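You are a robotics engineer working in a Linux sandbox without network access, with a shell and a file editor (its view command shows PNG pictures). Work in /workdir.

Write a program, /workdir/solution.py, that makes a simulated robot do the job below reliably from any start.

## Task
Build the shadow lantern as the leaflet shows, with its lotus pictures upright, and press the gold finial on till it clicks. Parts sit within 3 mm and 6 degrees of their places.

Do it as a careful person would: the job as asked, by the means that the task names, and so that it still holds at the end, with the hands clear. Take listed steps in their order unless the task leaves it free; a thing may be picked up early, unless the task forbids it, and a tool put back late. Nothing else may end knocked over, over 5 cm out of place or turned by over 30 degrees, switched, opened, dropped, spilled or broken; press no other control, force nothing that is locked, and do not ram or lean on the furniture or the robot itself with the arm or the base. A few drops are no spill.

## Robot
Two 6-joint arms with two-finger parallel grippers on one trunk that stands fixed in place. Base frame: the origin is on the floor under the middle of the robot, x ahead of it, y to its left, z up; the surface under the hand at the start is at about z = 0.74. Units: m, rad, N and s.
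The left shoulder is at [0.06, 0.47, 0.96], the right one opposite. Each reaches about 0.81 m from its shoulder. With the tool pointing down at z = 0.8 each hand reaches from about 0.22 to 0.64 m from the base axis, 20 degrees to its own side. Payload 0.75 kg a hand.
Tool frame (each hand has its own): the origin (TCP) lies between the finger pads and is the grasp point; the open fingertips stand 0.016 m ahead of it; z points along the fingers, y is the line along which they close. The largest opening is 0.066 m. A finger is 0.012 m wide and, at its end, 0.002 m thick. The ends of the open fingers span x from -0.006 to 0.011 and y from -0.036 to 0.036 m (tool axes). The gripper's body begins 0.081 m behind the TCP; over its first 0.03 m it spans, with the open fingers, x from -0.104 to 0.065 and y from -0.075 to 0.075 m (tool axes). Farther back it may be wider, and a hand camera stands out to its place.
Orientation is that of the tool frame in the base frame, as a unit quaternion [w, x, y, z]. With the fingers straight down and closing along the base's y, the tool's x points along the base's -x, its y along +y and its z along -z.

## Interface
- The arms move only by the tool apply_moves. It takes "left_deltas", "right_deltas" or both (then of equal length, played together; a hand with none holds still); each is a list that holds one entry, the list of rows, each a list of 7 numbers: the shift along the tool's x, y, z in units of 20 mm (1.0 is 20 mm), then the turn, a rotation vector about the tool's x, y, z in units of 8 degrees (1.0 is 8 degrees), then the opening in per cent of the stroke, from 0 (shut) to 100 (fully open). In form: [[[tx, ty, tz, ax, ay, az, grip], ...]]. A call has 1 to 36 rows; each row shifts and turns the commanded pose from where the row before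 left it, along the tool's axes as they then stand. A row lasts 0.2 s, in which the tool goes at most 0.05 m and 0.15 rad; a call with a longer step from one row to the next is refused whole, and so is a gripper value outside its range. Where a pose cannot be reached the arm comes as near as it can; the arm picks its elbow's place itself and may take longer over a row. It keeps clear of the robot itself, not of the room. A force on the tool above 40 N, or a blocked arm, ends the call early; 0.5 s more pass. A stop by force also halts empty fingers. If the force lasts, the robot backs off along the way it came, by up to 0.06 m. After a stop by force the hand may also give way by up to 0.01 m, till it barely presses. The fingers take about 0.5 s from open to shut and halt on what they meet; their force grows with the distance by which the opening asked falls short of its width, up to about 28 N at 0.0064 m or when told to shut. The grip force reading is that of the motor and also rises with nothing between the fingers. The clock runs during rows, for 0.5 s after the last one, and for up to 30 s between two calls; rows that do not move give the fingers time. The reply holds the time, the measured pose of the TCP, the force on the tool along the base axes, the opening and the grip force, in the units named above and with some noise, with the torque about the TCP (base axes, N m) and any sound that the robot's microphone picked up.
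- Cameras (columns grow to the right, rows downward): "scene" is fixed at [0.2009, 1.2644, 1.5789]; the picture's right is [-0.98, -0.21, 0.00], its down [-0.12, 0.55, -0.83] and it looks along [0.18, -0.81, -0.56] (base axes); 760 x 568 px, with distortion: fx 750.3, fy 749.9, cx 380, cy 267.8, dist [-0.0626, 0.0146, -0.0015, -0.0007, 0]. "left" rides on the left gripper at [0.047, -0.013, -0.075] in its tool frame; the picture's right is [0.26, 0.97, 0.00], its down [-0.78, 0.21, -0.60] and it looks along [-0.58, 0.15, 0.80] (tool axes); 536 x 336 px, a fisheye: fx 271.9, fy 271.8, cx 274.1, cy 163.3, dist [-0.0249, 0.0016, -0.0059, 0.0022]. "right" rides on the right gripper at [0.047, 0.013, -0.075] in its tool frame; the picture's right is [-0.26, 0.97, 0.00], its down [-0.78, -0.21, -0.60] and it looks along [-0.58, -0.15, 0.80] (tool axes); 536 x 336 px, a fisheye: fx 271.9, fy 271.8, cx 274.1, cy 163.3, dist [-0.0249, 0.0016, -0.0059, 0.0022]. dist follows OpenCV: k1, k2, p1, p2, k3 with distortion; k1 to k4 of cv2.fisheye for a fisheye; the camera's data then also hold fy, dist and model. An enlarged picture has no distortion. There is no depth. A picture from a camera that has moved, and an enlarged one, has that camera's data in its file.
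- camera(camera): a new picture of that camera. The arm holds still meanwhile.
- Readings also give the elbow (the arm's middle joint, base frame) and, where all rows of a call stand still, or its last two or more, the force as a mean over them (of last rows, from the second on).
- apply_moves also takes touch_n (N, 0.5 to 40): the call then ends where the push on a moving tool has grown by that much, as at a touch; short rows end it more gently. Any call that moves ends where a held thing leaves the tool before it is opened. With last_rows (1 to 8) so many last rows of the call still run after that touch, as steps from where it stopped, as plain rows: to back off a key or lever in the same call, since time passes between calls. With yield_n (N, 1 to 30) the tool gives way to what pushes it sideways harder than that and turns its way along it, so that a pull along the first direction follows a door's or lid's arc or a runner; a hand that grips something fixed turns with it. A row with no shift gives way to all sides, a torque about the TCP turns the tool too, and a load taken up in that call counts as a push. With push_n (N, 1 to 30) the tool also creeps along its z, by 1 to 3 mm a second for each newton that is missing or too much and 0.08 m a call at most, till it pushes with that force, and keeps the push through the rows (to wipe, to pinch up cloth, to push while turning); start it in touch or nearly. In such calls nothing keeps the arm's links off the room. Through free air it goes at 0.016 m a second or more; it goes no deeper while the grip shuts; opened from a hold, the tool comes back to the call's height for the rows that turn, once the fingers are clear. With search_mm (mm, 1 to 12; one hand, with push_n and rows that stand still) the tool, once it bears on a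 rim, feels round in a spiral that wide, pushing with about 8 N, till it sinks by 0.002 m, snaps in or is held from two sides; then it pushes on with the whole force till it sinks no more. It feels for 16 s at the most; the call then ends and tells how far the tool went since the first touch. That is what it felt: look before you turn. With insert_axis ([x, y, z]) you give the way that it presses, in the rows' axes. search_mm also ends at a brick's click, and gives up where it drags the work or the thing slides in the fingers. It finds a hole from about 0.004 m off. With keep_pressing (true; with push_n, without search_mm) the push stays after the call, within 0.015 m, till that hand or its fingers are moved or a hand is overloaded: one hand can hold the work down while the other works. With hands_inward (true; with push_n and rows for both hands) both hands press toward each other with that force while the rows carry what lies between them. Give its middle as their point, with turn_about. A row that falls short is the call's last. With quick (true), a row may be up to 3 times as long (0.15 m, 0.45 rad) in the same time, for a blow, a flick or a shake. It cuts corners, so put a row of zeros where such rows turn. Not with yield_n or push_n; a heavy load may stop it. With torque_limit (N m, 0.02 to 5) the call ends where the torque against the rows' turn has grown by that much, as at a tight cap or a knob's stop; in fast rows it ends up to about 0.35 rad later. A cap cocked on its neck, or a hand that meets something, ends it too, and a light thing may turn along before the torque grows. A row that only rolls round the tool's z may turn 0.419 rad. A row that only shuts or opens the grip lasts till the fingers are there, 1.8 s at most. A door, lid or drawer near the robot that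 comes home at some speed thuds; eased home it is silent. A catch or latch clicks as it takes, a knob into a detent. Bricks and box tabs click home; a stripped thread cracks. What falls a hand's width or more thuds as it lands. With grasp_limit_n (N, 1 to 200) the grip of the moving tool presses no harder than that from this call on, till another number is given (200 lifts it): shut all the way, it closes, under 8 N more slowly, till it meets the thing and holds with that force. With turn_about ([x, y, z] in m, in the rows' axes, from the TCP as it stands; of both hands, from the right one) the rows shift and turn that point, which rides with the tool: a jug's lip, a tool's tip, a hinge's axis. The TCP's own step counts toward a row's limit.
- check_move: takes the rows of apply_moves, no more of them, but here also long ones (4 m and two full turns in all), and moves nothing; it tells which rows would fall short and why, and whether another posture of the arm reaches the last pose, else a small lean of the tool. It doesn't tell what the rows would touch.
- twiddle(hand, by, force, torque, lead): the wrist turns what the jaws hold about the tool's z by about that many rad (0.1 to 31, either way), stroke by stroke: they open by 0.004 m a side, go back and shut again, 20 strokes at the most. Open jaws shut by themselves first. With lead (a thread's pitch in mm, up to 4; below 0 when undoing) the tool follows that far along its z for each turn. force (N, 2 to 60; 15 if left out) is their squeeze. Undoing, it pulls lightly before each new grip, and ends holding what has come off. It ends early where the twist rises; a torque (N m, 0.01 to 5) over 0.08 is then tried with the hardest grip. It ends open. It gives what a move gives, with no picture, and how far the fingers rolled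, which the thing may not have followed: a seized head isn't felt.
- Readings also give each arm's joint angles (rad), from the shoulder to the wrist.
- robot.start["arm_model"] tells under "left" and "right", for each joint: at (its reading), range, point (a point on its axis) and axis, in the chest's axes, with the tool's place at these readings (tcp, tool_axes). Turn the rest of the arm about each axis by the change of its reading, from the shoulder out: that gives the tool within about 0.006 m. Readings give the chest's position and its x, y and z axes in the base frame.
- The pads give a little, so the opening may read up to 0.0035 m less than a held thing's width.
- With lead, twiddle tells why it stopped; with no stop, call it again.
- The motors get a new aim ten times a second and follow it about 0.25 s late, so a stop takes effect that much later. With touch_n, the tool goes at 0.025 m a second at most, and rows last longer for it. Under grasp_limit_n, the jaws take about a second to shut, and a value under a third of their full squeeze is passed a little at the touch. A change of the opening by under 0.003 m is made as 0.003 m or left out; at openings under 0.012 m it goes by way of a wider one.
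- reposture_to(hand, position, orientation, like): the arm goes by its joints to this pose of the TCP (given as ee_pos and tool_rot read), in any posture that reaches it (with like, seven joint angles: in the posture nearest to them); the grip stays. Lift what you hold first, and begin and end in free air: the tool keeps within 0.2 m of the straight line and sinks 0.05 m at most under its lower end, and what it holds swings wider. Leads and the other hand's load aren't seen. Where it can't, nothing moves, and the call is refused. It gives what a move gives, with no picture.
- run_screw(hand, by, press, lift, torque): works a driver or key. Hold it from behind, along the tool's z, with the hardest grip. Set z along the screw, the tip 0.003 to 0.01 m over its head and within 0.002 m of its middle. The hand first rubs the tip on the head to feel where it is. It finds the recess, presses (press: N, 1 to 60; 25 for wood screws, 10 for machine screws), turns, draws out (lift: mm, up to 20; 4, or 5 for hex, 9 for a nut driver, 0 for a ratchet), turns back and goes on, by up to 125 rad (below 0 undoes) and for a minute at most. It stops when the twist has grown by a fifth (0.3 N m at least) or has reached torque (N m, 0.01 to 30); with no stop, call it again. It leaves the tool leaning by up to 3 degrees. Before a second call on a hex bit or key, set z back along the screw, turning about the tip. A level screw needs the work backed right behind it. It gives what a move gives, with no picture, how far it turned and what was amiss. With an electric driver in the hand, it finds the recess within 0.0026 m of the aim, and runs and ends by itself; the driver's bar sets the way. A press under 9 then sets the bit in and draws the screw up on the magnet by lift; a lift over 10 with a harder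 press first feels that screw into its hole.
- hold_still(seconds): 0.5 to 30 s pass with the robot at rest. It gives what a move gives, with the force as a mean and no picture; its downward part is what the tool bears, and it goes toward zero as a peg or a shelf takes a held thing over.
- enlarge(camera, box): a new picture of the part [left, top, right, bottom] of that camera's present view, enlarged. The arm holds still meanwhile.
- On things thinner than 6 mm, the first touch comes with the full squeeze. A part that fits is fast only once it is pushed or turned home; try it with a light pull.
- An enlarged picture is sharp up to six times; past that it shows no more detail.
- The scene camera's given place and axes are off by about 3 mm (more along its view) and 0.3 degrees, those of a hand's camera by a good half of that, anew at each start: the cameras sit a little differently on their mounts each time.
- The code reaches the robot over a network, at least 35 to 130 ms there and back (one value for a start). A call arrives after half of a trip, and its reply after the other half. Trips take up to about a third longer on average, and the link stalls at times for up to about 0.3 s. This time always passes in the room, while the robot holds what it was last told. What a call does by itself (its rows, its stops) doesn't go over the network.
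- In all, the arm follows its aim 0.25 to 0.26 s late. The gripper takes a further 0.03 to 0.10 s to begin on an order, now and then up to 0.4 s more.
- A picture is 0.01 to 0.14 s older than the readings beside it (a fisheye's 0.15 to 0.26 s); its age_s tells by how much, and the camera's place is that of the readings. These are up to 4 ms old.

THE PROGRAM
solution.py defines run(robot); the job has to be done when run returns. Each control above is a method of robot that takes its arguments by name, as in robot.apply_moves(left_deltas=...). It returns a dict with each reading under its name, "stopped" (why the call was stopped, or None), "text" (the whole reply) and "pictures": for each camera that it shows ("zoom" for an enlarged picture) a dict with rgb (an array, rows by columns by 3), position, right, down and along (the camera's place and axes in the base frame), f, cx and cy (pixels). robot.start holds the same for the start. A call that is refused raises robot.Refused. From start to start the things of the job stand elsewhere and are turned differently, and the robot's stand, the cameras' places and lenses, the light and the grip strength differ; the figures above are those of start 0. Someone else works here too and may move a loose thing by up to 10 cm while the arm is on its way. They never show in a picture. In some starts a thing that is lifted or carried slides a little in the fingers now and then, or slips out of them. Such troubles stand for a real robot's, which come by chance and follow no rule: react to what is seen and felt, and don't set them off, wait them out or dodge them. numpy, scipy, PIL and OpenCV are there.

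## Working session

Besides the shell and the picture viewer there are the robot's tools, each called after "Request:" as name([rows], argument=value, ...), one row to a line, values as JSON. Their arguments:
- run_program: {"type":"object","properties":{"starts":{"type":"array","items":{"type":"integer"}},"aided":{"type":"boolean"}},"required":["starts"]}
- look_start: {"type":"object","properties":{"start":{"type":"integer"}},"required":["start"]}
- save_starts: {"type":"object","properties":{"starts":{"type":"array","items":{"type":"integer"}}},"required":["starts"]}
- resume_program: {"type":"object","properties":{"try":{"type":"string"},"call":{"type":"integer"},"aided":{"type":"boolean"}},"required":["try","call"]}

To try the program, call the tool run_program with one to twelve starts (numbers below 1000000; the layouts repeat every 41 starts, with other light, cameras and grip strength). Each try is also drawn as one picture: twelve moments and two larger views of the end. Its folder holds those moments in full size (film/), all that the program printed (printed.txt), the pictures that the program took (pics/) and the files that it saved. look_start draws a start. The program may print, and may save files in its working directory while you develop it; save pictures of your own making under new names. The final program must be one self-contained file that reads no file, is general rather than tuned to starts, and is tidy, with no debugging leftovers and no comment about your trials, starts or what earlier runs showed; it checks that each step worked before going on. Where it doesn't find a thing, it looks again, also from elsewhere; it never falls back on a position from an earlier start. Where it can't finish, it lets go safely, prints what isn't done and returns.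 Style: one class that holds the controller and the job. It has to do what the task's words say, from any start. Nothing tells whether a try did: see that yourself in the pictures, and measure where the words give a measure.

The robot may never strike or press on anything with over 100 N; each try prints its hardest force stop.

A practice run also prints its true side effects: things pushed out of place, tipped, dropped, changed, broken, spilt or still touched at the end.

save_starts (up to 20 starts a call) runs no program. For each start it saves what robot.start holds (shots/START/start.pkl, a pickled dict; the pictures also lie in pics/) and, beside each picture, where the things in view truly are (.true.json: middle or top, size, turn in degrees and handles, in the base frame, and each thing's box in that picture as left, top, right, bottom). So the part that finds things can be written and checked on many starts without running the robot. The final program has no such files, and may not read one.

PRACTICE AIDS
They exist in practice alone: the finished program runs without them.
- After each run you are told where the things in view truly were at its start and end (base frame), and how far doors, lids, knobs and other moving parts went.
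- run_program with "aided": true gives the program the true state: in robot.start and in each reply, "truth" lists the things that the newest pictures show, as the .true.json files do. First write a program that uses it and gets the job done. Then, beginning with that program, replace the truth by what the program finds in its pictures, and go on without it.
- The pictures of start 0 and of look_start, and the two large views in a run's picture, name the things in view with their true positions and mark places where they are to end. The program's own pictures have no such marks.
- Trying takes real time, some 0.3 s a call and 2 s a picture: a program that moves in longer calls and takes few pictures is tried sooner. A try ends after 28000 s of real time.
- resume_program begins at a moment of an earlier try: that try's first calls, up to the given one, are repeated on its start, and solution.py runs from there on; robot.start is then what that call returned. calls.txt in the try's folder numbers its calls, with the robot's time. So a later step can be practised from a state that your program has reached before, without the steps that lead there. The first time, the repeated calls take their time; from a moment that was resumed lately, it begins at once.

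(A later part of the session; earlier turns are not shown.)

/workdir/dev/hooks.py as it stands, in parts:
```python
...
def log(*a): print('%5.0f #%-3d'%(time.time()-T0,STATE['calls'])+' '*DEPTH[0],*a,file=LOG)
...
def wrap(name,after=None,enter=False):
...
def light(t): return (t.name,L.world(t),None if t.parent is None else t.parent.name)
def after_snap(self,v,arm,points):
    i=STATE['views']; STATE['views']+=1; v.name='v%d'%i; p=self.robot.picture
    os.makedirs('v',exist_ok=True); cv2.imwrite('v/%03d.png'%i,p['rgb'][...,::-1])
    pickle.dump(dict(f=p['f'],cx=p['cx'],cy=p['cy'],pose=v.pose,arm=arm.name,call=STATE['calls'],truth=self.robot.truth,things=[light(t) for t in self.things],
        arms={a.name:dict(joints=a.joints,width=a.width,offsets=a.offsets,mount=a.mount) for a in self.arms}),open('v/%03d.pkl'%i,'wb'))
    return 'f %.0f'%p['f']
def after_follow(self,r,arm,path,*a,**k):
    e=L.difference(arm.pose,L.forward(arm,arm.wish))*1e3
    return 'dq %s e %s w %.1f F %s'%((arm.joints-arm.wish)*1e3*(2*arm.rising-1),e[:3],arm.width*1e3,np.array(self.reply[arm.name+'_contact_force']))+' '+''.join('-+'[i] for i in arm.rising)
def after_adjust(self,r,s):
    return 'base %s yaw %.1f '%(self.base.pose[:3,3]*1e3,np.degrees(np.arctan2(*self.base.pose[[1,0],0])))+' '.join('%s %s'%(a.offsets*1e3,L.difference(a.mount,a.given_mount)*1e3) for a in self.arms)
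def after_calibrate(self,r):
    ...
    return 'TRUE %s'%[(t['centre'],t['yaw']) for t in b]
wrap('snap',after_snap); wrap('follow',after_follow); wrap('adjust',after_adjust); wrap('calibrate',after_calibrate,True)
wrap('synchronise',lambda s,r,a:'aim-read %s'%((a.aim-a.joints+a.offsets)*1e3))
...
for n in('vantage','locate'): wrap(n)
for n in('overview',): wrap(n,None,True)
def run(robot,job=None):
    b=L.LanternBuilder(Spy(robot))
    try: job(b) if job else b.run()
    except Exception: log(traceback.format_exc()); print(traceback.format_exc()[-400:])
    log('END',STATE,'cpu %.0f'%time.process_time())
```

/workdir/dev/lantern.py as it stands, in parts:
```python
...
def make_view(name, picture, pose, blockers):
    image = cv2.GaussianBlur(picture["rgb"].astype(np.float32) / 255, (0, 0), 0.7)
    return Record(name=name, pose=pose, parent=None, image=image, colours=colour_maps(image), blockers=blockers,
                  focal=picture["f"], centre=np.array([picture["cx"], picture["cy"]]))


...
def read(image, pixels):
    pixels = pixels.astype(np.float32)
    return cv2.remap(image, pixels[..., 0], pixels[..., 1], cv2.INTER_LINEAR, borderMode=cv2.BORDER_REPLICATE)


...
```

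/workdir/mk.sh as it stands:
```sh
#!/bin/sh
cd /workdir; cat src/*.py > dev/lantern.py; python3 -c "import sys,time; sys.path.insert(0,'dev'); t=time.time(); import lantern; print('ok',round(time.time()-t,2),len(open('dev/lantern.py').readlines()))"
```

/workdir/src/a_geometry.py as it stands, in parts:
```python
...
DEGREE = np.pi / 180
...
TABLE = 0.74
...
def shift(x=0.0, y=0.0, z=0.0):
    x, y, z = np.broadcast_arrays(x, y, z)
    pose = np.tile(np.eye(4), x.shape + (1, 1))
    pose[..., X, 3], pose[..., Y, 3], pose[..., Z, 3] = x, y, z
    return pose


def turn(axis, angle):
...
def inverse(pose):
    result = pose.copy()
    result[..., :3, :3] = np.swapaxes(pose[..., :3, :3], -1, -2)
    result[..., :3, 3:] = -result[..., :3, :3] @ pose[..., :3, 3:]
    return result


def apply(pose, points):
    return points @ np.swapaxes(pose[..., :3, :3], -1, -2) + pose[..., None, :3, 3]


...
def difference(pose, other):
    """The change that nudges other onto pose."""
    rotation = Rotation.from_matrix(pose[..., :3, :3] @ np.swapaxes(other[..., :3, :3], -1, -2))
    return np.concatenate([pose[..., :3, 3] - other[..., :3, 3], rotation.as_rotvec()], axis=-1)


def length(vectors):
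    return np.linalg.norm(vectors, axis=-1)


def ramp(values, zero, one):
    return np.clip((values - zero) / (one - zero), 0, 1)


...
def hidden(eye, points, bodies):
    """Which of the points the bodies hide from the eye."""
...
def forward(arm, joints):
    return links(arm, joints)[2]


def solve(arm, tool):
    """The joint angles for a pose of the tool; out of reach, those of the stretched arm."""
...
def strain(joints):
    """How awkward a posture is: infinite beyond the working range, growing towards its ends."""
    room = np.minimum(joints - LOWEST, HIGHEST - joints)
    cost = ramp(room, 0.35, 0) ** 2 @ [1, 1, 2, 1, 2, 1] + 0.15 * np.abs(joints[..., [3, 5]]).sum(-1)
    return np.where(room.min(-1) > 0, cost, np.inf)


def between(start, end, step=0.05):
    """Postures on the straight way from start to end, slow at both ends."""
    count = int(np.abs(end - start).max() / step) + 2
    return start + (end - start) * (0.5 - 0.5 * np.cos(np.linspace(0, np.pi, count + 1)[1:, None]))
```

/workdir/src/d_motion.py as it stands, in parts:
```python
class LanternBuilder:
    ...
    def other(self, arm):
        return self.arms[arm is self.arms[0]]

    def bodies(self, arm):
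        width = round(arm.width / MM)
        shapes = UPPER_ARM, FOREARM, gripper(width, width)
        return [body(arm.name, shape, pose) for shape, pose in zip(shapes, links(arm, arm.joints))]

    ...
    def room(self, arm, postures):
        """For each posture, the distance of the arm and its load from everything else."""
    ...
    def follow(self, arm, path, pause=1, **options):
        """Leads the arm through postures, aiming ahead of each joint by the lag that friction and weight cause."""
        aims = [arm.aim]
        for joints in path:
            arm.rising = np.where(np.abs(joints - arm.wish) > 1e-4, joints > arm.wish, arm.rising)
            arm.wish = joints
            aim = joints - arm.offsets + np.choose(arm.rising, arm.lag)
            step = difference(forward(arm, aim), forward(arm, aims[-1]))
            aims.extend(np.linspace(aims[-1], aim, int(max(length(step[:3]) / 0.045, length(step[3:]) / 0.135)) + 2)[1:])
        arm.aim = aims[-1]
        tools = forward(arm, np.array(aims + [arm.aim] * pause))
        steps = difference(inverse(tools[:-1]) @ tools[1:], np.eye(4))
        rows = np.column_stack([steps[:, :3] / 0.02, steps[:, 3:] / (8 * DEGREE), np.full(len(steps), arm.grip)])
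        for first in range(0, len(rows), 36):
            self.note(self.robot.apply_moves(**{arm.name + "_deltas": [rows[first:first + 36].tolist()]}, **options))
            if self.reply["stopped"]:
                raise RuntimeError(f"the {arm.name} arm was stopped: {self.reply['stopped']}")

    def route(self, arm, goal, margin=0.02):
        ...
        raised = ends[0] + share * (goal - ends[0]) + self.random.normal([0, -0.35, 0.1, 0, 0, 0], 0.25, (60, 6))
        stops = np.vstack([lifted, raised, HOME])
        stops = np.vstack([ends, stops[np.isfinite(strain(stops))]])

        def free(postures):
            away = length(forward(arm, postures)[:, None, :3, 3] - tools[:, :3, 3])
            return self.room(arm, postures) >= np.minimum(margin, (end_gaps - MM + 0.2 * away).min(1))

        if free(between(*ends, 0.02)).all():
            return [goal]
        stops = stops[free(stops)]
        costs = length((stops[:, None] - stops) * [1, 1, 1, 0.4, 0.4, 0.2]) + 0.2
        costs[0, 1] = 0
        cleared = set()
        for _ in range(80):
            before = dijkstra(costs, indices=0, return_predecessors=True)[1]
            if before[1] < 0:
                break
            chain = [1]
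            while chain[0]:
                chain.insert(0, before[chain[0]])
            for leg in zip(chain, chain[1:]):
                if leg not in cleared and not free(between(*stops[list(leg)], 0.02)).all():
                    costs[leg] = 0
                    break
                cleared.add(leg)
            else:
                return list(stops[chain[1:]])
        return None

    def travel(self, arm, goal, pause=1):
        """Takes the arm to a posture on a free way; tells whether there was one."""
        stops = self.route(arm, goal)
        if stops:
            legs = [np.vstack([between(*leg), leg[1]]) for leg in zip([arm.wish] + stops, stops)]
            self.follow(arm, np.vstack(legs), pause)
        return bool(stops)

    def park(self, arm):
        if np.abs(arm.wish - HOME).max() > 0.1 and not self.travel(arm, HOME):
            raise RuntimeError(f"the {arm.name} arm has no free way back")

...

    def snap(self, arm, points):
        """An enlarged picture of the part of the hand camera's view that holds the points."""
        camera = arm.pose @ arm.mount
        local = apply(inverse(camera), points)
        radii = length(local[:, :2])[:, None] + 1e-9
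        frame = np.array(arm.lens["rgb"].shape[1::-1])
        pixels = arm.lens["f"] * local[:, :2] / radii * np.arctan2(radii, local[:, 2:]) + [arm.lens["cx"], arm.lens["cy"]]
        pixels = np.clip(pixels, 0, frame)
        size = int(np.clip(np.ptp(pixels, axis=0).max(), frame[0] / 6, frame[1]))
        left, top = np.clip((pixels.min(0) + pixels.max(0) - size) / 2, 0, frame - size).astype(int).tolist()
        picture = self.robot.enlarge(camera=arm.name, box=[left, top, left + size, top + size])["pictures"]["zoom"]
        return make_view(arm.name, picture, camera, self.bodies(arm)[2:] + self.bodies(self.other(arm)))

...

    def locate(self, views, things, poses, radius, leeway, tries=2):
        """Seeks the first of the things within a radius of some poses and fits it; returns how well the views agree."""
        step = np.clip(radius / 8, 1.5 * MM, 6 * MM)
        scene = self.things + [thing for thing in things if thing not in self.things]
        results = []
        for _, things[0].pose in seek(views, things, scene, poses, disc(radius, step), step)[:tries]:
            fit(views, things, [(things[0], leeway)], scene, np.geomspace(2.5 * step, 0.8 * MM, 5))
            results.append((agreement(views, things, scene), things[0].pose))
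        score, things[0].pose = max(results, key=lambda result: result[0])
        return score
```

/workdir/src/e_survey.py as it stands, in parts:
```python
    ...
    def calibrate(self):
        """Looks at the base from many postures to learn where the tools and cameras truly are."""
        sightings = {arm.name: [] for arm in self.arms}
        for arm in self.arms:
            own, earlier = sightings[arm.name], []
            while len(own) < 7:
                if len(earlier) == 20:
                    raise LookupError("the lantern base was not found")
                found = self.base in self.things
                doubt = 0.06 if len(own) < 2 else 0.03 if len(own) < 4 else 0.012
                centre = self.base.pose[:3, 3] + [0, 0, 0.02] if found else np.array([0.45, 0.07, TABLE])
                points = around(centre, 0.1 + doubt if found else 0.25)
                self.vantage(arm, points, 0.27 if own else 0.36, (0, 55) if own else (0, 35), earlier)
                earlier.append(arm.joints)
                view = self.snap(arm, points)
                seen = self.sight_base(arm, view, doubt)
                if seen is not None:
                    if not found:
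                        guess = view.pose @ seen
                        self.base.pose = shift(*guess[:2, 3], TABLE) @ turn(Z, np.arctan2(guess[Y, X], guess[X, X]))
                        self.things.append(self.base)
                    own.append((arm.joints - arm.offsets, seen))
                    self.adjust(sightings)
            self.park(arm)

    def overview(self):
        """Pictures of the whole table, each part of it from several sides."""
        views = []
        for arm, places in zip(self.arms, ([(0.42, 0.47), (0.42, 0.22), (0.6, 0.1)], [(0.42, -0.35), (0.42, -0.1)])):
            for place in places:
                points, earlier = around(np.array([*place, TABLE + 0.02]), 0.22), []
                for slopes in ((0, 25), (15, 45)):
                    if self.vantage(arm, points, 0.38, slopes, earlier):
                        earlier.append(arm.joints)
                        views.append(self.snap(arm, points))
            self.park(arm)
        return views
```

View /workdir/tmp/m.png

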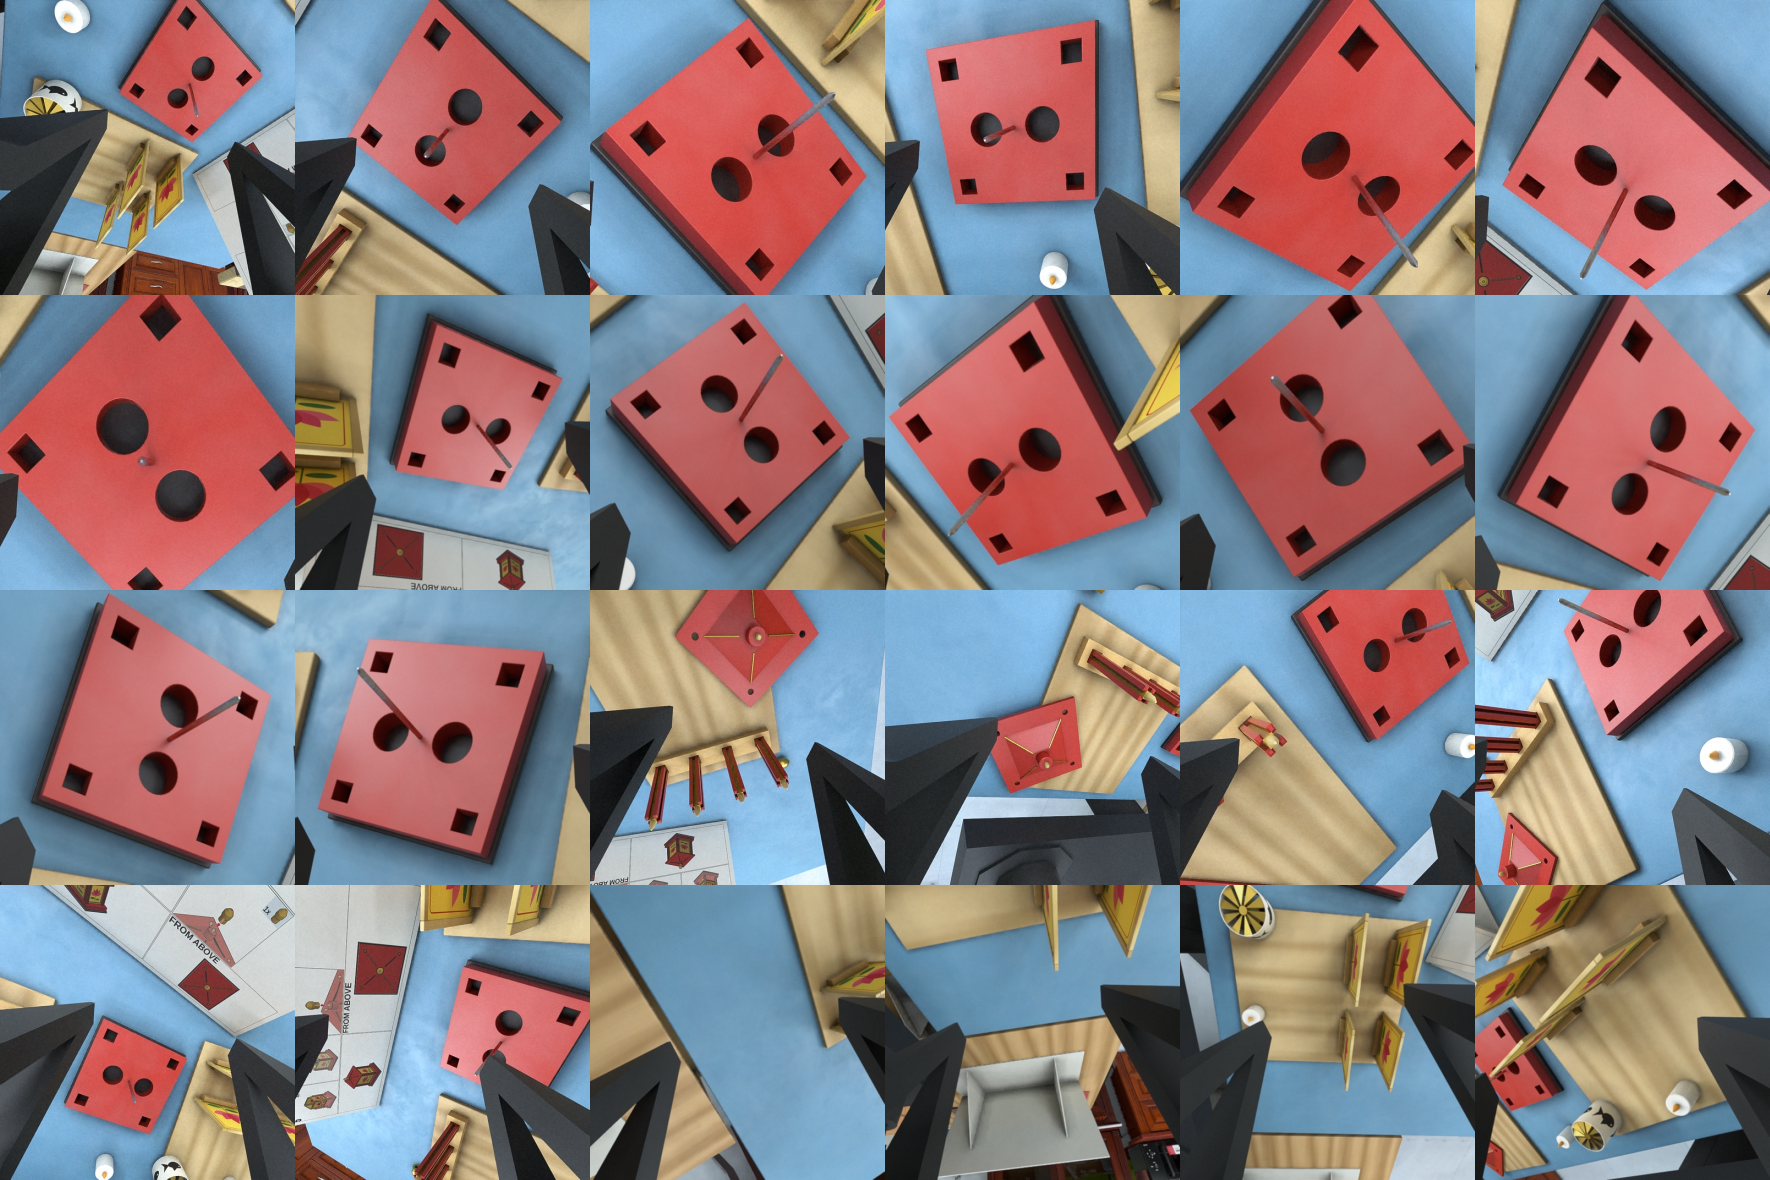

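```bash
cd /workdir; python3 - <<'E'
import re
def sub(f,a,b):
    s=open(f).read(); assert s.count(a)==1,(f,a,s.count(a)); open(f,'w').write(s.replace(a,b))
s=open('src/a_geometry.py').read()
s=s[:s.index('def between(')]+'''def between(start, end):
    """Closely spaced postures on the straight way from start to end."""
    return np.linspace(start, end, int((np.abs(end - start) * [1, 1, 1, 0.5, 0.5, 0.3]).max() / 0.025) + 2)


def rows_needed(tools):
    """How many rows each step between the poses takes at full speed."""
    steps = difference(tools[1:], tools[:-1])
    return np.maximum(length(steps[:, :3]) / 0.046, length(steps[:, 3:]) / 0.14)


def paced(arm, start, end):
    """One posture a row on the straight way from start to end, starting and stopping gently."""
    postures = between(start, end)
    times = np.append(0, np.cumsum(rows_needed(forward(arm, postures))))
    progress = np.cumsum([0.4, *np.ones(int(times[-1] * 1.05)), 0.45, 0.15, 0])
    shares = np.interp(progress / progress[-1] * times[-1], times, np.linspace(0, 1, len(times)))
    return start + np.outer(shares, end - start)
'''
open('src/a_geometry.py','w').write(s)
f='src/d_motion.py'
sub(f,'''            step = difference(forward(arm, aim), forward(arm, aims[-1]))
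            aims.extend(np.linspace(aims[-1], aim, int(max(length(step[:3]) / 0.045, length(step[3:]) / 0.135)) + 2)[1:])
''','''            count = int(rows_needed(forward(arm, np.array([aims[-1], aim])))[0]) + 1
            aims.extend(np.linspace(aims[-1], aim, count + 1)[1:])
''')
sub(f,'between(*ends, 0.02)','between(*ends)'); sub(f,'between(*stops[list(leg)], 0.02)','between(*stops[list(leg)])')
sub(f,'''            legs = [np.vstack([between(*leg), leg[1]]) for leg in zip([arm.wish] + stops, stops)]
            self.follow(arm, np.vstack(legs), pause)''','''            self.follow(arm, np.vstack([paced(arm, *leg) for leg in zip([arm.wish] + stops, stops)]), pause)''')
sub(f,'def travel(self, arm, goal, pause=1)','def travel(self, arm, goal, pause=0)')
s=open(f).read()
s=s[:s.index('    def snap(')]+'''    def enlarge(self, arm, left, top, size):
        picture = self.robot.enlarge(camera=arm.name, box=[left, top, left + size, top + size])["pictures"]["zoom"]
        return make_view(arm.name, picture, arm.pose @ arm.mount, self.bodies(arm)[2:] + self.bodies(self.other(arm)))

    def snap(self, arm, points):
        """An enlarged picture of the part of the hand camera's view that holds the points."""
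        frame = np.array(arm.lens["rgb"].shape[1::-1])
        pixels = np.clip(lens_pixels(arm, arm.pose @ arm.mount, points), 0, frame)
        size = int(np.clip(np.ptp(pixels, axis=0).max(), frame[0] / 6, frame[1]))
        left, top = np.clip((pixels.min(0) + pixels.max(0) - size) / 2, 0, frame - size).astype(int).tolist()
        return self.enlarge(arm, left, top, size)

    def panorama(self, arm):
        """Enlarged pictures of the band of the hand camera's view that lies beyond the fingers."""
        size, middle = round(0.72 * arm.lens["f"]), round(arm.lens["cx"])
        return [self.enlarge(arm, middle + shift_ - size // 2, 0, size) for shift_ in (-3 * size // 4, 0, 3 * size // 4)]

    def vantage(self, arm, points, distance, slopes, merit=None, ignored=()):
        """Takes the hand camera where it sees the points from about a distance, at a slope from the vertical within
        a range of degrees; merit rates the candidate cameras and postures. Tells whether it got there."""
        count = 4000
        bearings, rolls = self.random.uniform(-np.pi, np.pi, (2, count))
        ranges = self.random.uniform(1, 1.4, count)
        cameras = (shift(*points.mean(0)) @ turn(Z, bearings) @ turn(Y, np.pi - self.random.uniform(*slopes, count) * DEGREE)
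                   @ shift(z=-distance * ranges) @ turn(Z, rolls) @ turn(X, -19 * DEGREE))
        postures = solve(arm, cameras @ inverse(arm.mount))
        costs = 0.3 * strain(postures) + 2 * ranges + 0.25 * length(postures - arm.wish)
        usable = np.isfinite(costs)
        if not usable.any():
            return False
        cameras, postures, costs = cameras[usable], postures[usable], costs[usable]
        if merit:
            costs -= merit(cameras, postures)
        best = np.argsort(costs)[:300]
        best = best[self.room(arm, postures[best]) > 0.025][:40]
        blockers = [thing for thing in self.things if thing not in ignored] + self.bodies(self.other(arm))
        costs[best] += [6 * hidden(cameras[k, :3, 3], points, blockers).mean() for k in best]
        return any(self.travel(arm, postures[k], pause=2) for k in best[np.argsort(costs[best])][:4])

'''+s[s.index('    def locate('):]
open(f,'w').write(s)
open('src/c_kinds.py','a').write('''

def lens_pixels(arm, cameras, points):
    """Where points lie in the hand camera's own fisheye picture."""
    local = apply(inverse(cameras), points)
    radii = length(local[..., :2])[..., None] + 1e-9
    angles = local[..., :2] / radii * np.arctan2(radii, local[..., 2:])
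    return arm.lens["f"] * angles + [arm.lens["cx"], arm.lens["cy"]]


def in_band(arm, cameras, points):
    """Which points lie in the band of the hand camera's view that the fingers leave free."""
    across, down = np.moveaxis(lens_pixels(arm, cameras, points), -1, 0)
    return (np.abs(across - arm.lens["cx"]) < 0.8 * arm.lens["f"]) & (down > 0) & (down < arm.lens["cy"])


def directions(eyes, points):
    rays = eyes[..., None, :] - points
    return rays / length(rays)[..., None]


def novelty(arm, centre, earlier):
    """A merit for cameras that look at a point from other sides and postures than earlier ones."""
    def merit(cameras, postures):
        before = (forward(arm, np.array(earlier)) @ arm.mount)[:, :3, 3]
        sides = length(directions(cameras[:, :3, 3], centre) - directions(before, centre)[:, 0])
        return (2 * sides + 0.6 * np.minimum(length(postures[:, None] - np.array(earlier)), 2.5)).min(1)
    return merit if earlier else None
''')
f='src/e_survey.py'
sub(f,"(0, 55) if own else (0, 35), earlier)","(0, 55) if own else (0, 35), novelty(arm, centre, earlier))")
s=open(f).read()
s=s[:s.index('    def overview(')]+'''    def overview(self):
        """Pictures of the whole table, each part of it from several sides."""
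        views = []
        for arm in self.arms:
            side = np.sign(arm.shoulder[Y])
            cells = np.array(list(product(np.arange(0.2, 0.7, 0.04), 0.06 + side * np.arange(0, 0.57, 0.04), [TABLE])))
            earlier = []

            def gain(cameras):
                rays = directions(cameras[:, :3, 3], cells)
                worth = in_band(arm, cameras, cells) * ramp(rays[..., Z], 0.55, 0.8)
                for seen, old_rays in earlier:
                    worth *= 1 - seen * (1 - 0.4 * ramp(length(rays - old_rays), 0, 0.5))
                return worth

            for x, y in (0.33, 0.4), (0.55, 0.4), (0.55, 0.18), (0.33, 0.18), (0.44, 0.3):
                centre = np.array([[x, 0.06 + side * y, TABLE]])
                if self.vantage(arm, centre, 0.36, (0, 40), lambda cameras, _: 25 * gain(cameras).mean(1)):
                    camera = arm.pose @ arm.mount
                    earlier.append((in_band(arm, camera, cells), directions(camera[:3, 3], cells)))
                    views += self.panorama(arm)
            self.coverage = sum(seen for seen, _ in earlier).reshape(13, -1)
            self.park(arm)
        return views
'''
open(f,'w').write(s)
f='dev/hooks.py'
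sub(f,"def after_snap(self,v,arm,points):","def after_snap(self,v,arm,*a):")
sub(f,"wrap('snap',after_snap)","wrap('enlarge',after_snap)")
sub(f,"    e=L.difference(arm.pose","    MOVES.append((arm.name,arm.aim,arm.joints-arm.offsets,arm.rising,arm.offsets,np.array(path)[-6:],arm.load and arm.load.name,np.array(self.reply[arm.name+'_contact_force'])))\n    e=L.difference(arm.pose")
sub(f,"def after_adjust(self,r,s):\n","MOVES=[]\ndef after_adjust(self,r,s):\n    pickle.dump((s,[a.given_mount for a in self.arms],self.base.pose,self.robot.start.get('truth')),open('sight.pkl','wb'))\n")
sub(f,"    log('END'","    pickle.dump(MOVES,open('moves.pkl','wb'))\n    log('END'")
sub(f,"for n in('overview',): wrap(n,None,True)","wrap('overview',lambda s,r:'\\n%s'%s.coverage,True)")
E
./mk.sh
```

```text
ok 0.42 852
```

Request:
run_program(starts=[3,7,10,14,17,19,26,29], aided=true)

```text
start 3: the program ran to its end; ended at 140 s after 76 calls; force stops 0; side effects: none; picture: runs/021_start3/film.png
truly, at the start (base frame, m): lantern base middle [0.397, 0.012, 0.799], turned -63.0 degrees; lantern post middle [0.45, 0.372, 0.827], turned -92.0 degrees; lantern post middle [0.448, 0.312, 0.827], turned -92.0 degrees; lantern post middle [0.446, 0.252, 0.827], turned -92.0 degrees; lantern post middle [0.444, 0.192, 0.827], turned -92.0 degrees; lantern roof middle [0.296, 0.409, 0.776], turned -92.0 degrees; lotus panel middle [0.394, -0.206, 0.809], turned -91.0 degrees; lotus panel middle [0.391, -0.338, 0.809], turned -91.0 degrees; lotus panel middle [0.464, -0.208, 0.809], turned -91.0 degrees; lotus panel middle [0.461, -0.34, 0.809], turned -91.0 degrees; battery tea light middle [0.284, -0.397, 0.773], turned 139.0 degrees; battery tea light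 middle [0.227, -0.004, 0.764], turned -51.0 degrees; shadow drum middle [0.523, -0.325, 0.773], turned 1.0 degrees; lantern finial middle [0.403, 0.22, 0.761], turned 45.0 degrees; lantern panel board middle [0.349, -0.271, 0.753], turned -91.0 degrees; lantern post board middle [0.342, 0.286, 0.753], turned -92.0 degrees
truly, at the end (base frame, m): lantern base middle [0.397, 0.012, 0.799], turned -63.0 degrees; lantern post middle [0.45, 0.372, 0.827], turned -92.0 degrees; lantern post middle [0.448, 0.312, 0.827], turned -92.0 degrees; lantern post middle [0.446, 0.252, 0.827], turned -92.0 degrees; lantern post middle [0.444, 0.192, 0.827], turned -92.0 degrees; lantern roof middle [0.296, 0.409, 0.776], turned -92.0 degrees; lotus panel middle [0.394, -0.206, 0.809], turned -91.0 degrees; lotus panel middle [0.391, -0.338, 0.809], turned -91.0 degrees; lotus panel middle [0.464, -0.208, 0.809], turned -91.0 degrees; lotus panel middle [0.461, -0.34, 0.809], turned -91.0 degrees; battery tea light middle [0.284, -0.397, 0.773], turned 139.0 degrees; battery tea light middle [0.227, -0.004, 0.764], turned -51.0 degrees; shadow drum middle [0.523, -0.325, 0.773], turned 1.0 degrees; lantern finial middle [0.403, 0.22, 0.761], turned 45.0 degrees; lantern post board middle [0.342, 0.286, 0.753], turned -92.0 degrees

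start 7: the program ran to its end; ended at 142 s after 76 calls; force stops 0; side effects: none; picture: runs/021_start7/film.png
truly, at the start (base frame, m): lantern base middle [0.462, 0.0, 0.799], turned -86.0 degrees; lantern post middle [0.561, 0.368, 0.827], turned -90.0 degrees; lantern post middle [0.561, 0.308, 0.827], turned -90.0 degrees; lantern post middle [0.562, 0.248, 0.827], turned -90.0 degrees; lantern post middle [0.562, 0.188, 0.827], turned -90.0 degrees; lantern roof middle [0.388, 0.346, 0.776], turned -131.0 degrees; lotus panel middle [0.492, -0.22, 0.809], turned -90.0 degrees; lotus panel middle [0.492, -0.352, 0.809], turned -90.0 degrees; lotus panel middle [0.562, -0.22, 0.809], turned -90.0 degrees; lotus panel middle [0.562, -0.352, 0.809], turned -90.0 degrees; battery tea light middle [0.38, -0.115, 0.755], turned 180.0 degrees; battery tea light middle [0.397, -0.45, 0.764], turned -126.0 degrees; shadow drum middle [0.627, -0.311, 0.773], turned -159.0 degrees; lantern finial middle [0.454, 0.109, 0.751], turned 167.0 degrees; cake box leaflet middle [0.38, -0.851, 0.873], turned 0.0 degrees
truly, at the end (base frame, m): lantern base middle [0.462, 0.0, 0.799], turned -86.0 degrees; lantern post middle [0.561, 0.368, 0.827], turned -90.0 degrees; lantern post middle [0.561, 0.308, 0.827], turned -90.0 degrees; lantern post middle [0.562, 0.248, 0.827], turned -90.0 degrees; lantern post middle [0.562, 0.188, 0.827], turned -90.0 degrees; lantern roof middle [0.388, 0.346, 0.776], turned -131.0 degrees; lotus panel middle [0.492, -0.22, 0.809], turned -90.0 degrees; lotus panel middle [0.492, -0.352, 0.809], turned -90.0 degrees; lotus panel middle [0.562, -0.22, 0.809], turned -90.0 degrees; lotus panel middle [0.562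, -0.352, 0.809], turned -90.0 degrees; battery tea light middle [0.38, -0.115, 0.755], turned 180.0 degrees; battery tea light middle [0.397, -0.45, 0.764], turned -126.0 degrees; shadow drum middle [0.627, -0.311, 0.773], turned -159.0 degrees; lantern finial middle [0.454, 0.109, 0.751], turned 167.0 degrees

start 10: the program ran to its end; ended at 143 s after 76 calls; force stops 0; side effects: none; picture: runs/021_start10/film.png
truly, at the start (base frame, m): lantern base middle [0.461, 0.169, 0.799], turned -91.0 degrees; lantern post middle [0.488, 0.551, 0.827], turned -88.0 degrees; lantern post middle [0.489, 0.491, 0.827], turned -88.0 degrees; lantern post middle [0.491, 0.432, 0.827], turned -88.0 degrees; lantern post middle [0.493, 0.372, 0.827], turned -88.0 degrees; lantern roof middle [0.359, 0.506, 0.776], turned -62.0 degrees; lotus panel middle [0.443, -0.024, 0.809], turned -90.0 degrees; lotus panel middle [0.443, -0.156, 0.809], turned -90.0 degrees; lotus panel middle [0.513, -0.024, 0.809], turned -90.0 degrees; lotus panel middle [0.513, -0.156, 0.809], turned -90.0 degrees; battery tea light middle [0.378, -0.251, 0.764], turned 176.0 degrees; battery tea light middle [0.401, 0.076, 0.762], turned -7.0 degrees; shadow drum middle [0.272, -0.093, 0.778], turned -156.0 degrees; lantern finial middle [0.266, 0.287, 0.751], turned -127.0 degrees; lantern post board middle [0.385, 0.459, 0.753], turned -88.0 degrees; lantern panel board middle [0.4, -0.09, 0.753], turned -90.0 degrees
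truly, at the end (base frame, m): lantern base middle [0.461, 0.169, 0.799], turned -91.0 degrees; lantern post middle [0.488, 0.551, 0.827], turned -88.0 degrees; lantern post middle [0.489, 0.491, 0.827], turned -88.0 degrees; lantern post middle [0.491, 0.432, 0.827], turned -88.0 degrees; lantern post middle [0.493, 0.372, 0.827], turned -88.0 degrees; lantern roof middle [0.359, 0.506, 0.776], turned -62.0 degrees; lotus panel middle [0.443, -0.024, 0.809], turned -90.0 degrees; lotus panel middle [0.443, -0.156, 0.809], turned -90.0 degrees; lotus panel middle [0.513, -0.024, 0.809], turned -90.0 degrees; lotus panel middle [0.513, -0.156, 0.809], turned -90.0 degrees; battery tea light middle [0.378, -0.251, 0.764], turned 176.0 degrees; battery tea light middle [0.401, 0.076, 0.762], turned -7.0 degrees; shadow drum middle [0.272, -0.093, 0.778], turned -156.0 degrees; lantern finial middle [0.266, 0.287, 0.751], turned -127.0 degrees; cake box leaflet middle [0.33, -0.651, 0.873], turned 0.0 degrees; lantern post board middle [0.385, 0.459, 0.753], turned -88.0 degrees

start 14: the program ran to its end; ended at 118 s after 57 calls; force stops 0; side effects: none; picture: runs/021_start14/film.png
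truly, at the start (base frame, m): lantern base middle [0.408, 0.057, 0.799], turned -88.0 degrees; lantern post middle [0.444, 0.391, 0.827], turned -93.0 degrees; lantern post middle [0.441, 0.331, 0.827], turned -93.0 degrees; lantern post middle [0.438, 0.271, 0.827], turned -93.0 degrees; lantern post middle [0.436, 0.211, 0.827], turned -93.0 degrees; lantern roof middle [0.294, 0.446, 0.776], turned -41.0 degrees; lotus panel middle [0.394, -0.173, 0.809], turned -96.0 degrees; lotus panel middle [0.379, -0.304, 0.809], turned -96.0 degrees; lotus panel middle [0.464, -0.18, 0.809], turned -96.0 degrees; lotus panel middle [0.449, -0.312, 0.809], turned -96.0 degrees; battery tea light middle [0.221, 0.026, 0.764], turned -30.0 degrees; battery tea light middle [0.223, -0.37, 0.764], turned -20.0 degrees; shadow drum middle [0.22, -0.141, 0.778], turned -25.0 degrees; lantern finial middle [0.202, -0.055, 0.751], turned -149.0 degrees; lantern post board middle [0.335, 0.306, 0.753], turned -93.0 degrees; lantern panel board middle [0.344, -0.233, 0.753], turned -96.0 degrees
truly, at the end (base frame, m): lantern base middle [0.408, 0.057, 0.799], turned -88.0 degrees; lantern post middle [0.444, 0.391, 0.827], turned -93.0 degrees; lantern post middle [0.441, 0.331, 0.827], turned -93.0 degrees; lantern post middle [0.438, 0.271, 0.827], turned -93.0 degrees; lantern post middle [0.436, 0.211, 0.827], turned -93.0 degrees; lantern roof middle [0.294, 0.446, 0.776], turned -41.0 degrees; lotus panel middle [0.394, -0.173, 0.809], turned -96.0 degrees; lotus panel middle [0.379, -0.304, 0.809], turned -96.0 degrees; lotus panel middle [0.464, -0.18, 0.809], turned -96.0 degrees; lotus panel middle [0.449, -0.312, 0.809], turned -96.0 degrees; battery tea light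 middle [0.221, 0.026, 0.764], turned -30.0 degrees; battery tea light middle [0.223, -0.37, 0.764], turned -20.0 degrees; shadow drum middle [0.22, -0.141, 0.778], turned -25.0 degrees; lantern finial middle [0.202, -0.055, 0.751], turned -149.0 degrees; shadow lantern leaflet middle [0.651, 0.017, 0.873], turned -94.0 degrees; lantern panel board middle [0.344, -0.233, 0.753], turned -96.0 degrees
ob else b.run()
                            ~~~~~^^
  File "/workdir/dev/lantern.py", line 847, in run
    self.calibrate()
    ~~~~~~~~~~~~~~^^
  File "/workdir/dev/hooks.py", line 25, in g
    try: r=f(self,*a,**k)
           ~^^^^^^^^^^^^^
  File "/workdir/dev/lantern.py", line 800, in calibrate
    raise LookupError("the lantern base was not found")
LookupError: the lantern base was not found

start 17: the program ran to its end; ended at 134 s after 76 calls; force stops 0; side effects: none; picture: runs/021_start17/film.png
truly, at the start (base frame, m): lantern base middle [0.447, -0.043, 0.799], turned -67.0 degrees; lantern post middle [0.494, 0.316, 0.827], turned -87.0 degrees; lantern post middle [0.497, 0.256, 0.827], turned -87.0 degrees; lantern post middle [0.501, 0.196, 0.827], turned -87.0 degrees; lantern post middle [0.504, 0.136, 0.827], turned -87.0 degrees; lantern roof middle [0.333, 0.369, 0.775], turned 68.0 degrees; lotus panel middle [0.449, -0.258, 0.809], turned -93.0 degrees; lotus panel middle [0.443, -0.389, 0.809], turned -93.0 degrees; lotus panel middle [0.519, -0.261, 0.809], turned -93.0 degrees; lotus panel middle [0.513, -0.393, 0.809], turned -93.0 degrees; battery tea light middle [0.414, -0.388, 0.773], turned -6.0 degrees; battery tea light middle [0.592, -0.41, 0.755], turned -91.0 degrees; shadow drum middle [0.281, -0.177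, 0.775], turned -72.0 degrees; lantern finial middle [0.243, -0.016, 0.751], turned 152.0 degrees; lantern panel board middle [0.403, -0.322, 0.753], turned -93.0 degrees; lantern post board middle [0.394, 0.22, 0.753], turned -87.0 degrees
truly, at the end (base frame, m): lantern base middle [0.447, -0.043, 0.799], turned -67.0 degrees; lantern post middle [0.494, 0.316, 0.827], turned -87.0 degrees; lantern post middle [0.497, 0.256, 0.827], turned -87.0 degrees; lantern post middle [0.501, 0.196, 0.827], turned -87.0 degrees; lantern post middle [0.504, 0.136, 0.827], turned -87.0 degrees; lantern roof middle [0.333, 0.369, 0.775], turned 68.0 degrees; lotus panel middle [0.449, -0.258, 0.809], turned -93.0 degrees; lotus panel middle [0.443, -0.389, 0.809], turned -93.0 degrees; lotus panel middle [0.519, -0.261, 0.809], turned -93.0 degrees; lotus panel middle [0.513, -0.393, 0.809], turned -93.0 degrees; battery tea light middle [0.414, -0.388, 0.773], turned -6.0 degrees; battery tea light middle [0.592, -0.41, 0.755], turned -91.0 degrees; shadow drum middle [0.281, -0.177, 0.775], turned -72.0 degrees; lantern finial middle [0.243, -0.016, 0.751], turned 152.0 degrees; lantern panel board middle [0.403, -0.322, 0.753], turned -93.0 degrees

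start 19: the program ran to its end; ended at 90 s after 45 calls; force stops 0; side effects: none; picture: runs/021_start19/film.png
truly, at the start (base frame, m): lantern base middle [0.361, 0.024, 0.799], turned -96.0 degrees; lantern post middle [0.462, 0.405, 0.827], turned -93.0 degrees; lantern post middle [0.459, 0.345, 0.827], turned -93.0 degrees; lantern post middle [0.456, 0.285, 0.827], turned -93.0 degrees; lantern post middle [0.453, 0.225, 0.827], turned -93.0 degrees; lantern roof middle [0.3, 0.468, 0.775], turned 10.0 degrees; lotus panel middle [0.395, -0.155, 0.809], turned -88.0 degrees; lotus panel middle [0.398, -0.287, 0.809], turned -88.0 degrees; lotus panel middle [0.465, -0.153, 0.809], turned -88.0 degrees; lotus panel middle [0.468, -0.285, 0.809], turned -88.0 degrees; battery tea light middle [0.259, -0.409, 0.764], turned -176.0 degrees; battery tea light middle [0.522, -0.305, 0.764], turned 175.0 degrees; shadow drum middle [0.343, -0.132, 0.778], turned 89.0 degrees; lantern finial middle [0.356, 0.175, 0.753], turned -82.0 degrees; lantern panel board middle [0.353, -0.222, 0.753], turned -88.0 degrees; lantern post board middle [0.353, 0.32, 0.753], turned -93.0 degrees
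truly, at the end (base frame, m): lantern base middle [0.361, 0.024, 0.799], turned -96.0 degrees; lantern post middle [0.462, 0.405, 0.827], turned -93.0 degrees; lantern post middle [0.459, 0.345, 0.827], turned -93.0 degrees; lantern post middle [0.456, 0.285, 0.827], turned -93.0 degrees; lantern post middle [0.453, 0.225, 0.827], turned -93.0 degrees; lantern roof middle [0.3, 0.468, 0.775], turned 10.0 degrees; lotus panel middle [0.395, -0.155, 0.809], turned -88.0 degrees; lotus panel middle [0.398, -0.287, 0.809], turned -88.0 degrees; lotus panel middle [0.465, -0.153, 0.809], turned -88.0 degrees; lotus panel middle [0.468, -0.285, 0.809], turned -88.0 degrees; battery tea light middle [0.259, -0.409, 0.764], turned -176.0 degrees; battery tea light middle [0.522, -0.305, 0.764], turned 175.0 degrees; shadow drum middle [0.343, -0.132, 0.778], turned 89.0 degrees; lantern finial middle [0.356, 0.175, 0.753], turned -82.0 degrees; lantern post board middle [0.353, 0.32, 0.753], turned -93.0 degrees; lantern panel board middle [0.353, -0.222, 0.753], turned -88.0 degrees
ob else b.run()
                            ~~~~~^^
  File "/workdir/dev/lantern.py", line 847, in run
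    self.calibrate()
    ~~~~~~~~~~~~~~^^
  File "/workdir/dev/hooks.py", line 25, in g
    try: r=f(self,*a,**k)
           ~^^^^^^^^^^^^^
  File "/workdir/dev/lantern.py", line 800, in calibrate
    raise LookupError("the lantern base was not found")
LookupError: the lantern base was not found

start 26: the program ran to its end; ended at 148 s after 76 calls; force stops 0; side effects: none; picture: runs/021_start26/film.png
truly, at the start (base frame, m): lantern base middle [0.48, 0.18, 0.799], turned -90.0 degrees; lantern post middle [0.557, 0.498, 0.827], turned -99.0 degrees; lantern post middle [0.548, 0.439, 0.827], turned -99.0 degrees; lantern post middle [0.539, 0.379, 0.827], turned -99.0 degrees; lantern post middle [0.53, 0.32, 0.827], turned -99.0 degrees; lantern roof middle [0.412, 0.586, 0.775], turned 116.0 degrees; lotus panel middle [0.477, -0.018, 0.809], turned -90.0 degrees; lotus panel middle [0.477, -0.15, 0.809], turned -90.0 degrees; lotus panel middle [0.547, -0.017, 0.809], turned -90.0 degrees; lotus panel middle [0.547, -0.149, 0.809], turned -90.0 degrees; battery tea light middle [0.391, -0.251, 0.755], turned -176.0 degrees; battery tea light middle [0.298, -0.162, 0.773], turned 77.0 degrees; shadow drum middle [0.337, 0.167, 0.768], turned 58.0 degrees; lantern finial middle [0.293, 0.319, 0.761], turned -85.0 degrees; lantern panel board middle [0.434, -0.084, 0.753], turned -90.0 degrees; lantern post board middle [0.44, 0.425, 0.753], turned -99.0 degrees
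truly, at the end (base frame, m): lantern base middle [0.48, 0.18, 0.799], turned -90.0 degrees; lantern post middle [0.557, 0.498, 0.827], turned -99.0 degrees; lantern post middle [0.548, 0.439, 0.827], turned -99.0 degrees; lantern post middle [0.539, 0.379, 0.827], turned -99.0 degrees; lantern post middle [0.53, 0.32, 0.827], turned -99.0 degrees; lantern roof middle [0.412, 0.586, 0.775], turned 116.0 degrees; lotus panel middle [0.477, -0.018, 0.809], turned -90.0 degrees; lotus panel middle [0.477, -0.15, 0.809], turned -90.0 degrees; lotus panel middle [0.547, -0.017, 0.809], turned -90.0 degrees; lotus panel middle [0.547, -0.149, 0.809], turned -90.0 degrees; battery tea light middle [0.391, -0.251, 0.755], turned -176.0 degrees; battery tea light middle [0.298, -0.162, 0.773], turned 77.0 degrees; shadow drum middle [0.337, 0.167, 0.768], turned 58.0 degrees; lantern finial middle [0.293, 0.319, 0.761], turned -85.0 degrees; cake box leaflet middle [0.38, -0.651, 0.873], turned 0.0 degrees; lantern post board middle [0.44, 0.425, 0.753], turned -99.0 degrees

start 29: the program ran to its end; ended at 133 s after 76 calls; force stops 0; side effects: none; picture: runs/021_start29/film.png
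truly, at the start (base frame, m): lantern base middle [0.424, -0.016, 0.799], turned -89.0 degrees; lantern post middle [0.484, 0.319, 0.827], turned -85.0 degrees; lantern post middle [0.488, 0.259, 0.827], turned -85.0 degrees; lantern post middle [0.493, 0.199, 0.827], turned -85.0 degrees; lantern post middle [0.498, 0.139, 0.827], turned -85.0 degrees; lantern roof middle [0.378, 0.361, 0.775], turned -85.0 degrees; lotus panel middle [0.443, -0.224, 0.809], turned -90.0 degrees; lotus panel middle [0.443, -0.356, 0.809], turned -90.0 degrees; lotus panel middle [0.513, -0.224, 0.809], turned -90.0 degrees; lotus panel middle [0.513, -0.356, 0.809], turned -90.0 degrees; battery tea light middle [0.256, -0.133, 0.764], turned 136.0 degrees; battery tea light middle [0.297, -0.218, 0.773], turned -109.0 degrees; shadow drum middle [0.258, -0.467, 0.768], turned 135.0 degrees; lantern finial middle [0.344, 0.222, 0.761], turned 36.0 degrees; lantern panel board middle [0.4, -0.29, 0.753], turned -90.0 degrees; lantern post board middle [0.386, 0.221, 0.753], turned -85.0 degrees
truly, at the end (base frame, m): lantern base middle [0.424, -0.016, 0.799], turned -89.0 degrees; lantern post middle [0.484, 0.319, 0.827], turned -85.0 degrees; lantern post middle [0.488, 0.259, 0.827], turned -85.0 degrees; lantern post middle [0.493, 0.199, 0.827], turned -85.0 degrees; lantern post middle [0.498, 0.139, 0.827], turned -85.0 degrees; lantern roof middle [0.378, 0.361, 0.775], turned -85.0 degrees; lotus panel middle [0.443, -0.224, 0.809], turned -90.0 degrees; lotus panel middle [0.443, -0.356, 0.809], turned -90.0 degrees; lotus panel middle [0.513, -0.224, 0.809], turned -90.0 degrees; lotus panel middle [0.513, -0.356, 0.809], turned -90.0 degrees; battery tea light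 middle [0.256, -0.133, 0.764], turned 136.0 degrees; battery tea light middle [0.297, -0.218, 0.773], turned -109.0 degrees; shadow drum middle [0.258, -0.467, 0.768], turned 135.0 degrees; lantern finial middle [0.344, 0.222, 0.761], turned 36.0 degrees
```

```bash
cd /workdir; for d in runs/021_*; do echo $d; grep adjust $d/log.txt | tail -1 | cut -c1-230; grep -E "TRUE|END|TEXT|Error" $d/log.txt; grep -c locate $d/log.txt; done
```

```text
runs/021_start10
   73 #33   adjust dict -> None base [459.  173.1 740. ] yaw -91.0 [-16.    4.1   0.4  66.6  16.3  58. ] [-1.2 -0.7  4.1  5.4 -0.3  0.5] [-15.1   3.3  -6.6  50.6  16.2 -24.4] [ 1.4  0.3 -0.7  0.1 -2.  -0.2] cpu 0.5
   77 #34  calibrate -> None TRUE [([0.461, 0.169, 0.799], -91.0)] cpu 6.4
  127 #76  END {'calls': 76, 'views': 44, 'robot_s': 119.056227684021} cpu 9
19
runs/021_start14
   53 #25   adjust dict -> None base [407.6  56.3 740. ] yaw -88.5 [ -0.5  -1.7   3.8   1.5  -0.7 -53.3] [ 0.5 -0.1 -0.2 -3.6 -1.1 -0.3] [-13.3   4.1 -13.6  21.9  38.2   0.6] [ 2.8  1.7 -5.4 -2.2  4.3 -0.1] 
  105 #57  ! calibrate LookupError the lantern base was not found
    raise LookupError("the lantern base was not found")
LookupError: the lantern base was not found
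  105 #57  END {'calls': 57, 'views': 27, 'robot_s': 98.98291230201721} cpu 6
32
runs/021_start17
   69 #33   adjust dict -> None base [454.3 -42.5 740. ] yaw -65.9 [ 33.1  -3.3   1.9 -61.9  -0.6  -5.8] [ 2.  -1.  -0.3 -1.2  1.6  0. ] [ 26.1   8.4  -7.  -67.6 -50.   -9. ] [-0.7 -1.  -1.5  3.3  2.2  0. ] cpu 0.5
   72 #34  calibrate -> None TRUE [([0.447, -0.043, 0.799], -67.0)] cpu 6.0
  121 #76  END {'calls': 76, 'views': 44, 'robot_s': 113.2705340385437} cpu 8
19
runs/021_start19
   24 #11   adjust dict -> None base [357.6  23.6 740. ] yaw -95.9 [  0.1   4.9  -8.8   3.8  31.8 -24.4] [ 1.7 -1.4 -3.7 -2.8  1.7 -0. ] [-0.  0.  0. -0.  0. -0.] [0. 0. 0. 0. 0. 0.] 
   80 #45  ! calibrate LookupError the lantern base was not found
    raise LookupError("the lantern base was not found")
LookupError: the lantern base was not found
   80 #45  END {'calls': 45, 'views': 20, 'robot_s': 76.84755396842957} cpu 3
23
runs/021_start26
   80 #33   adjust dict -> None base [475.3 183.  740. ] yaw -89.7 [ 6.5  0.   0.3 -3.2 35.7  4.9] [-0.2  1.8 -0.7 -1.7 -0.2 -0.2] [  2.9   1.   -5.    9.2  13.2 -27.2] [-1.1 -0.4  0.2 -1.3 -0.2 -0.2] 
   83 #34  calibrate -> None TRUE [([0.48, 0.18, 0.799], -90.0)] cpu 6.2
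  132 #76  END {'calls': 76, 'views': 44, 'robot_s': 123.81465530395508} cpu 9
19
runs/021_start29
   69 #33   adjust dict -> None base [427.4 -11.9 740. ] yaw -88.7 [ 4.6  1.4  3.7 20.9  1.2 28.6] [-0.5  1.2  0.  -3.1 -1.6  0.1] [-29.7  -4.5  -0.   89.   -7.2  61.9] [-0.1  1.4  2.1 -1.7 -0.2  0.2] 
   72 #34  calibrate -> None TRUE [([0.424, -0.016, 0.799], -89.0)] cpu 5.9
  121 #76  END {'calls': 76, 'views': 44, 'robot_s': 113.18056201934814} cpu 8
17
runs/021_start3
   69 #33   adjust dict -> None base [400.9  16.5 740. ] yaw -63.0 [-5.8  6.1 -6.2 49.7  9.  15.4] [-0.3 -0.7  0.8 -0.5  0.7  0.2] [ -3.2  -5.1   1.7  39.2 -39.4   0.3] [-0.3  0.5 -0.  -2.6  3.2 -0.1] 
   74 #34  calibrate -> None TRUE [([0.397, 0.012, 0.799], -63.0)] cpu 5.9
  125 #76  END {'calls': 76, 'views': 44, 'robot_s': 116.91846656799316} cpu 8
17
runs/021_start7
   73 #33   adjust dict -> None base [460.2  -2.3 740. ] yaw -86.4 [-7.1 -0.1  1.5  7.6 -3.7 30.2] [ 1.1  1.2  0.5 -0.5 -2.6  0. ] [-19.2  -4.    7.6  27.3  37.5 -50.2] [ 1.8  1.1  0.1 -1.  -1.2 -0.4] cpu 0.5
   78 #34  calibrate -> None TRUE [([0.462, 0.0, 0.799], -86.0)] cpu 5.9
  129 #76  END {'calls': 76, 'views': 44, 'robot_s': 120.64442276954651} cpu 8
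19
```

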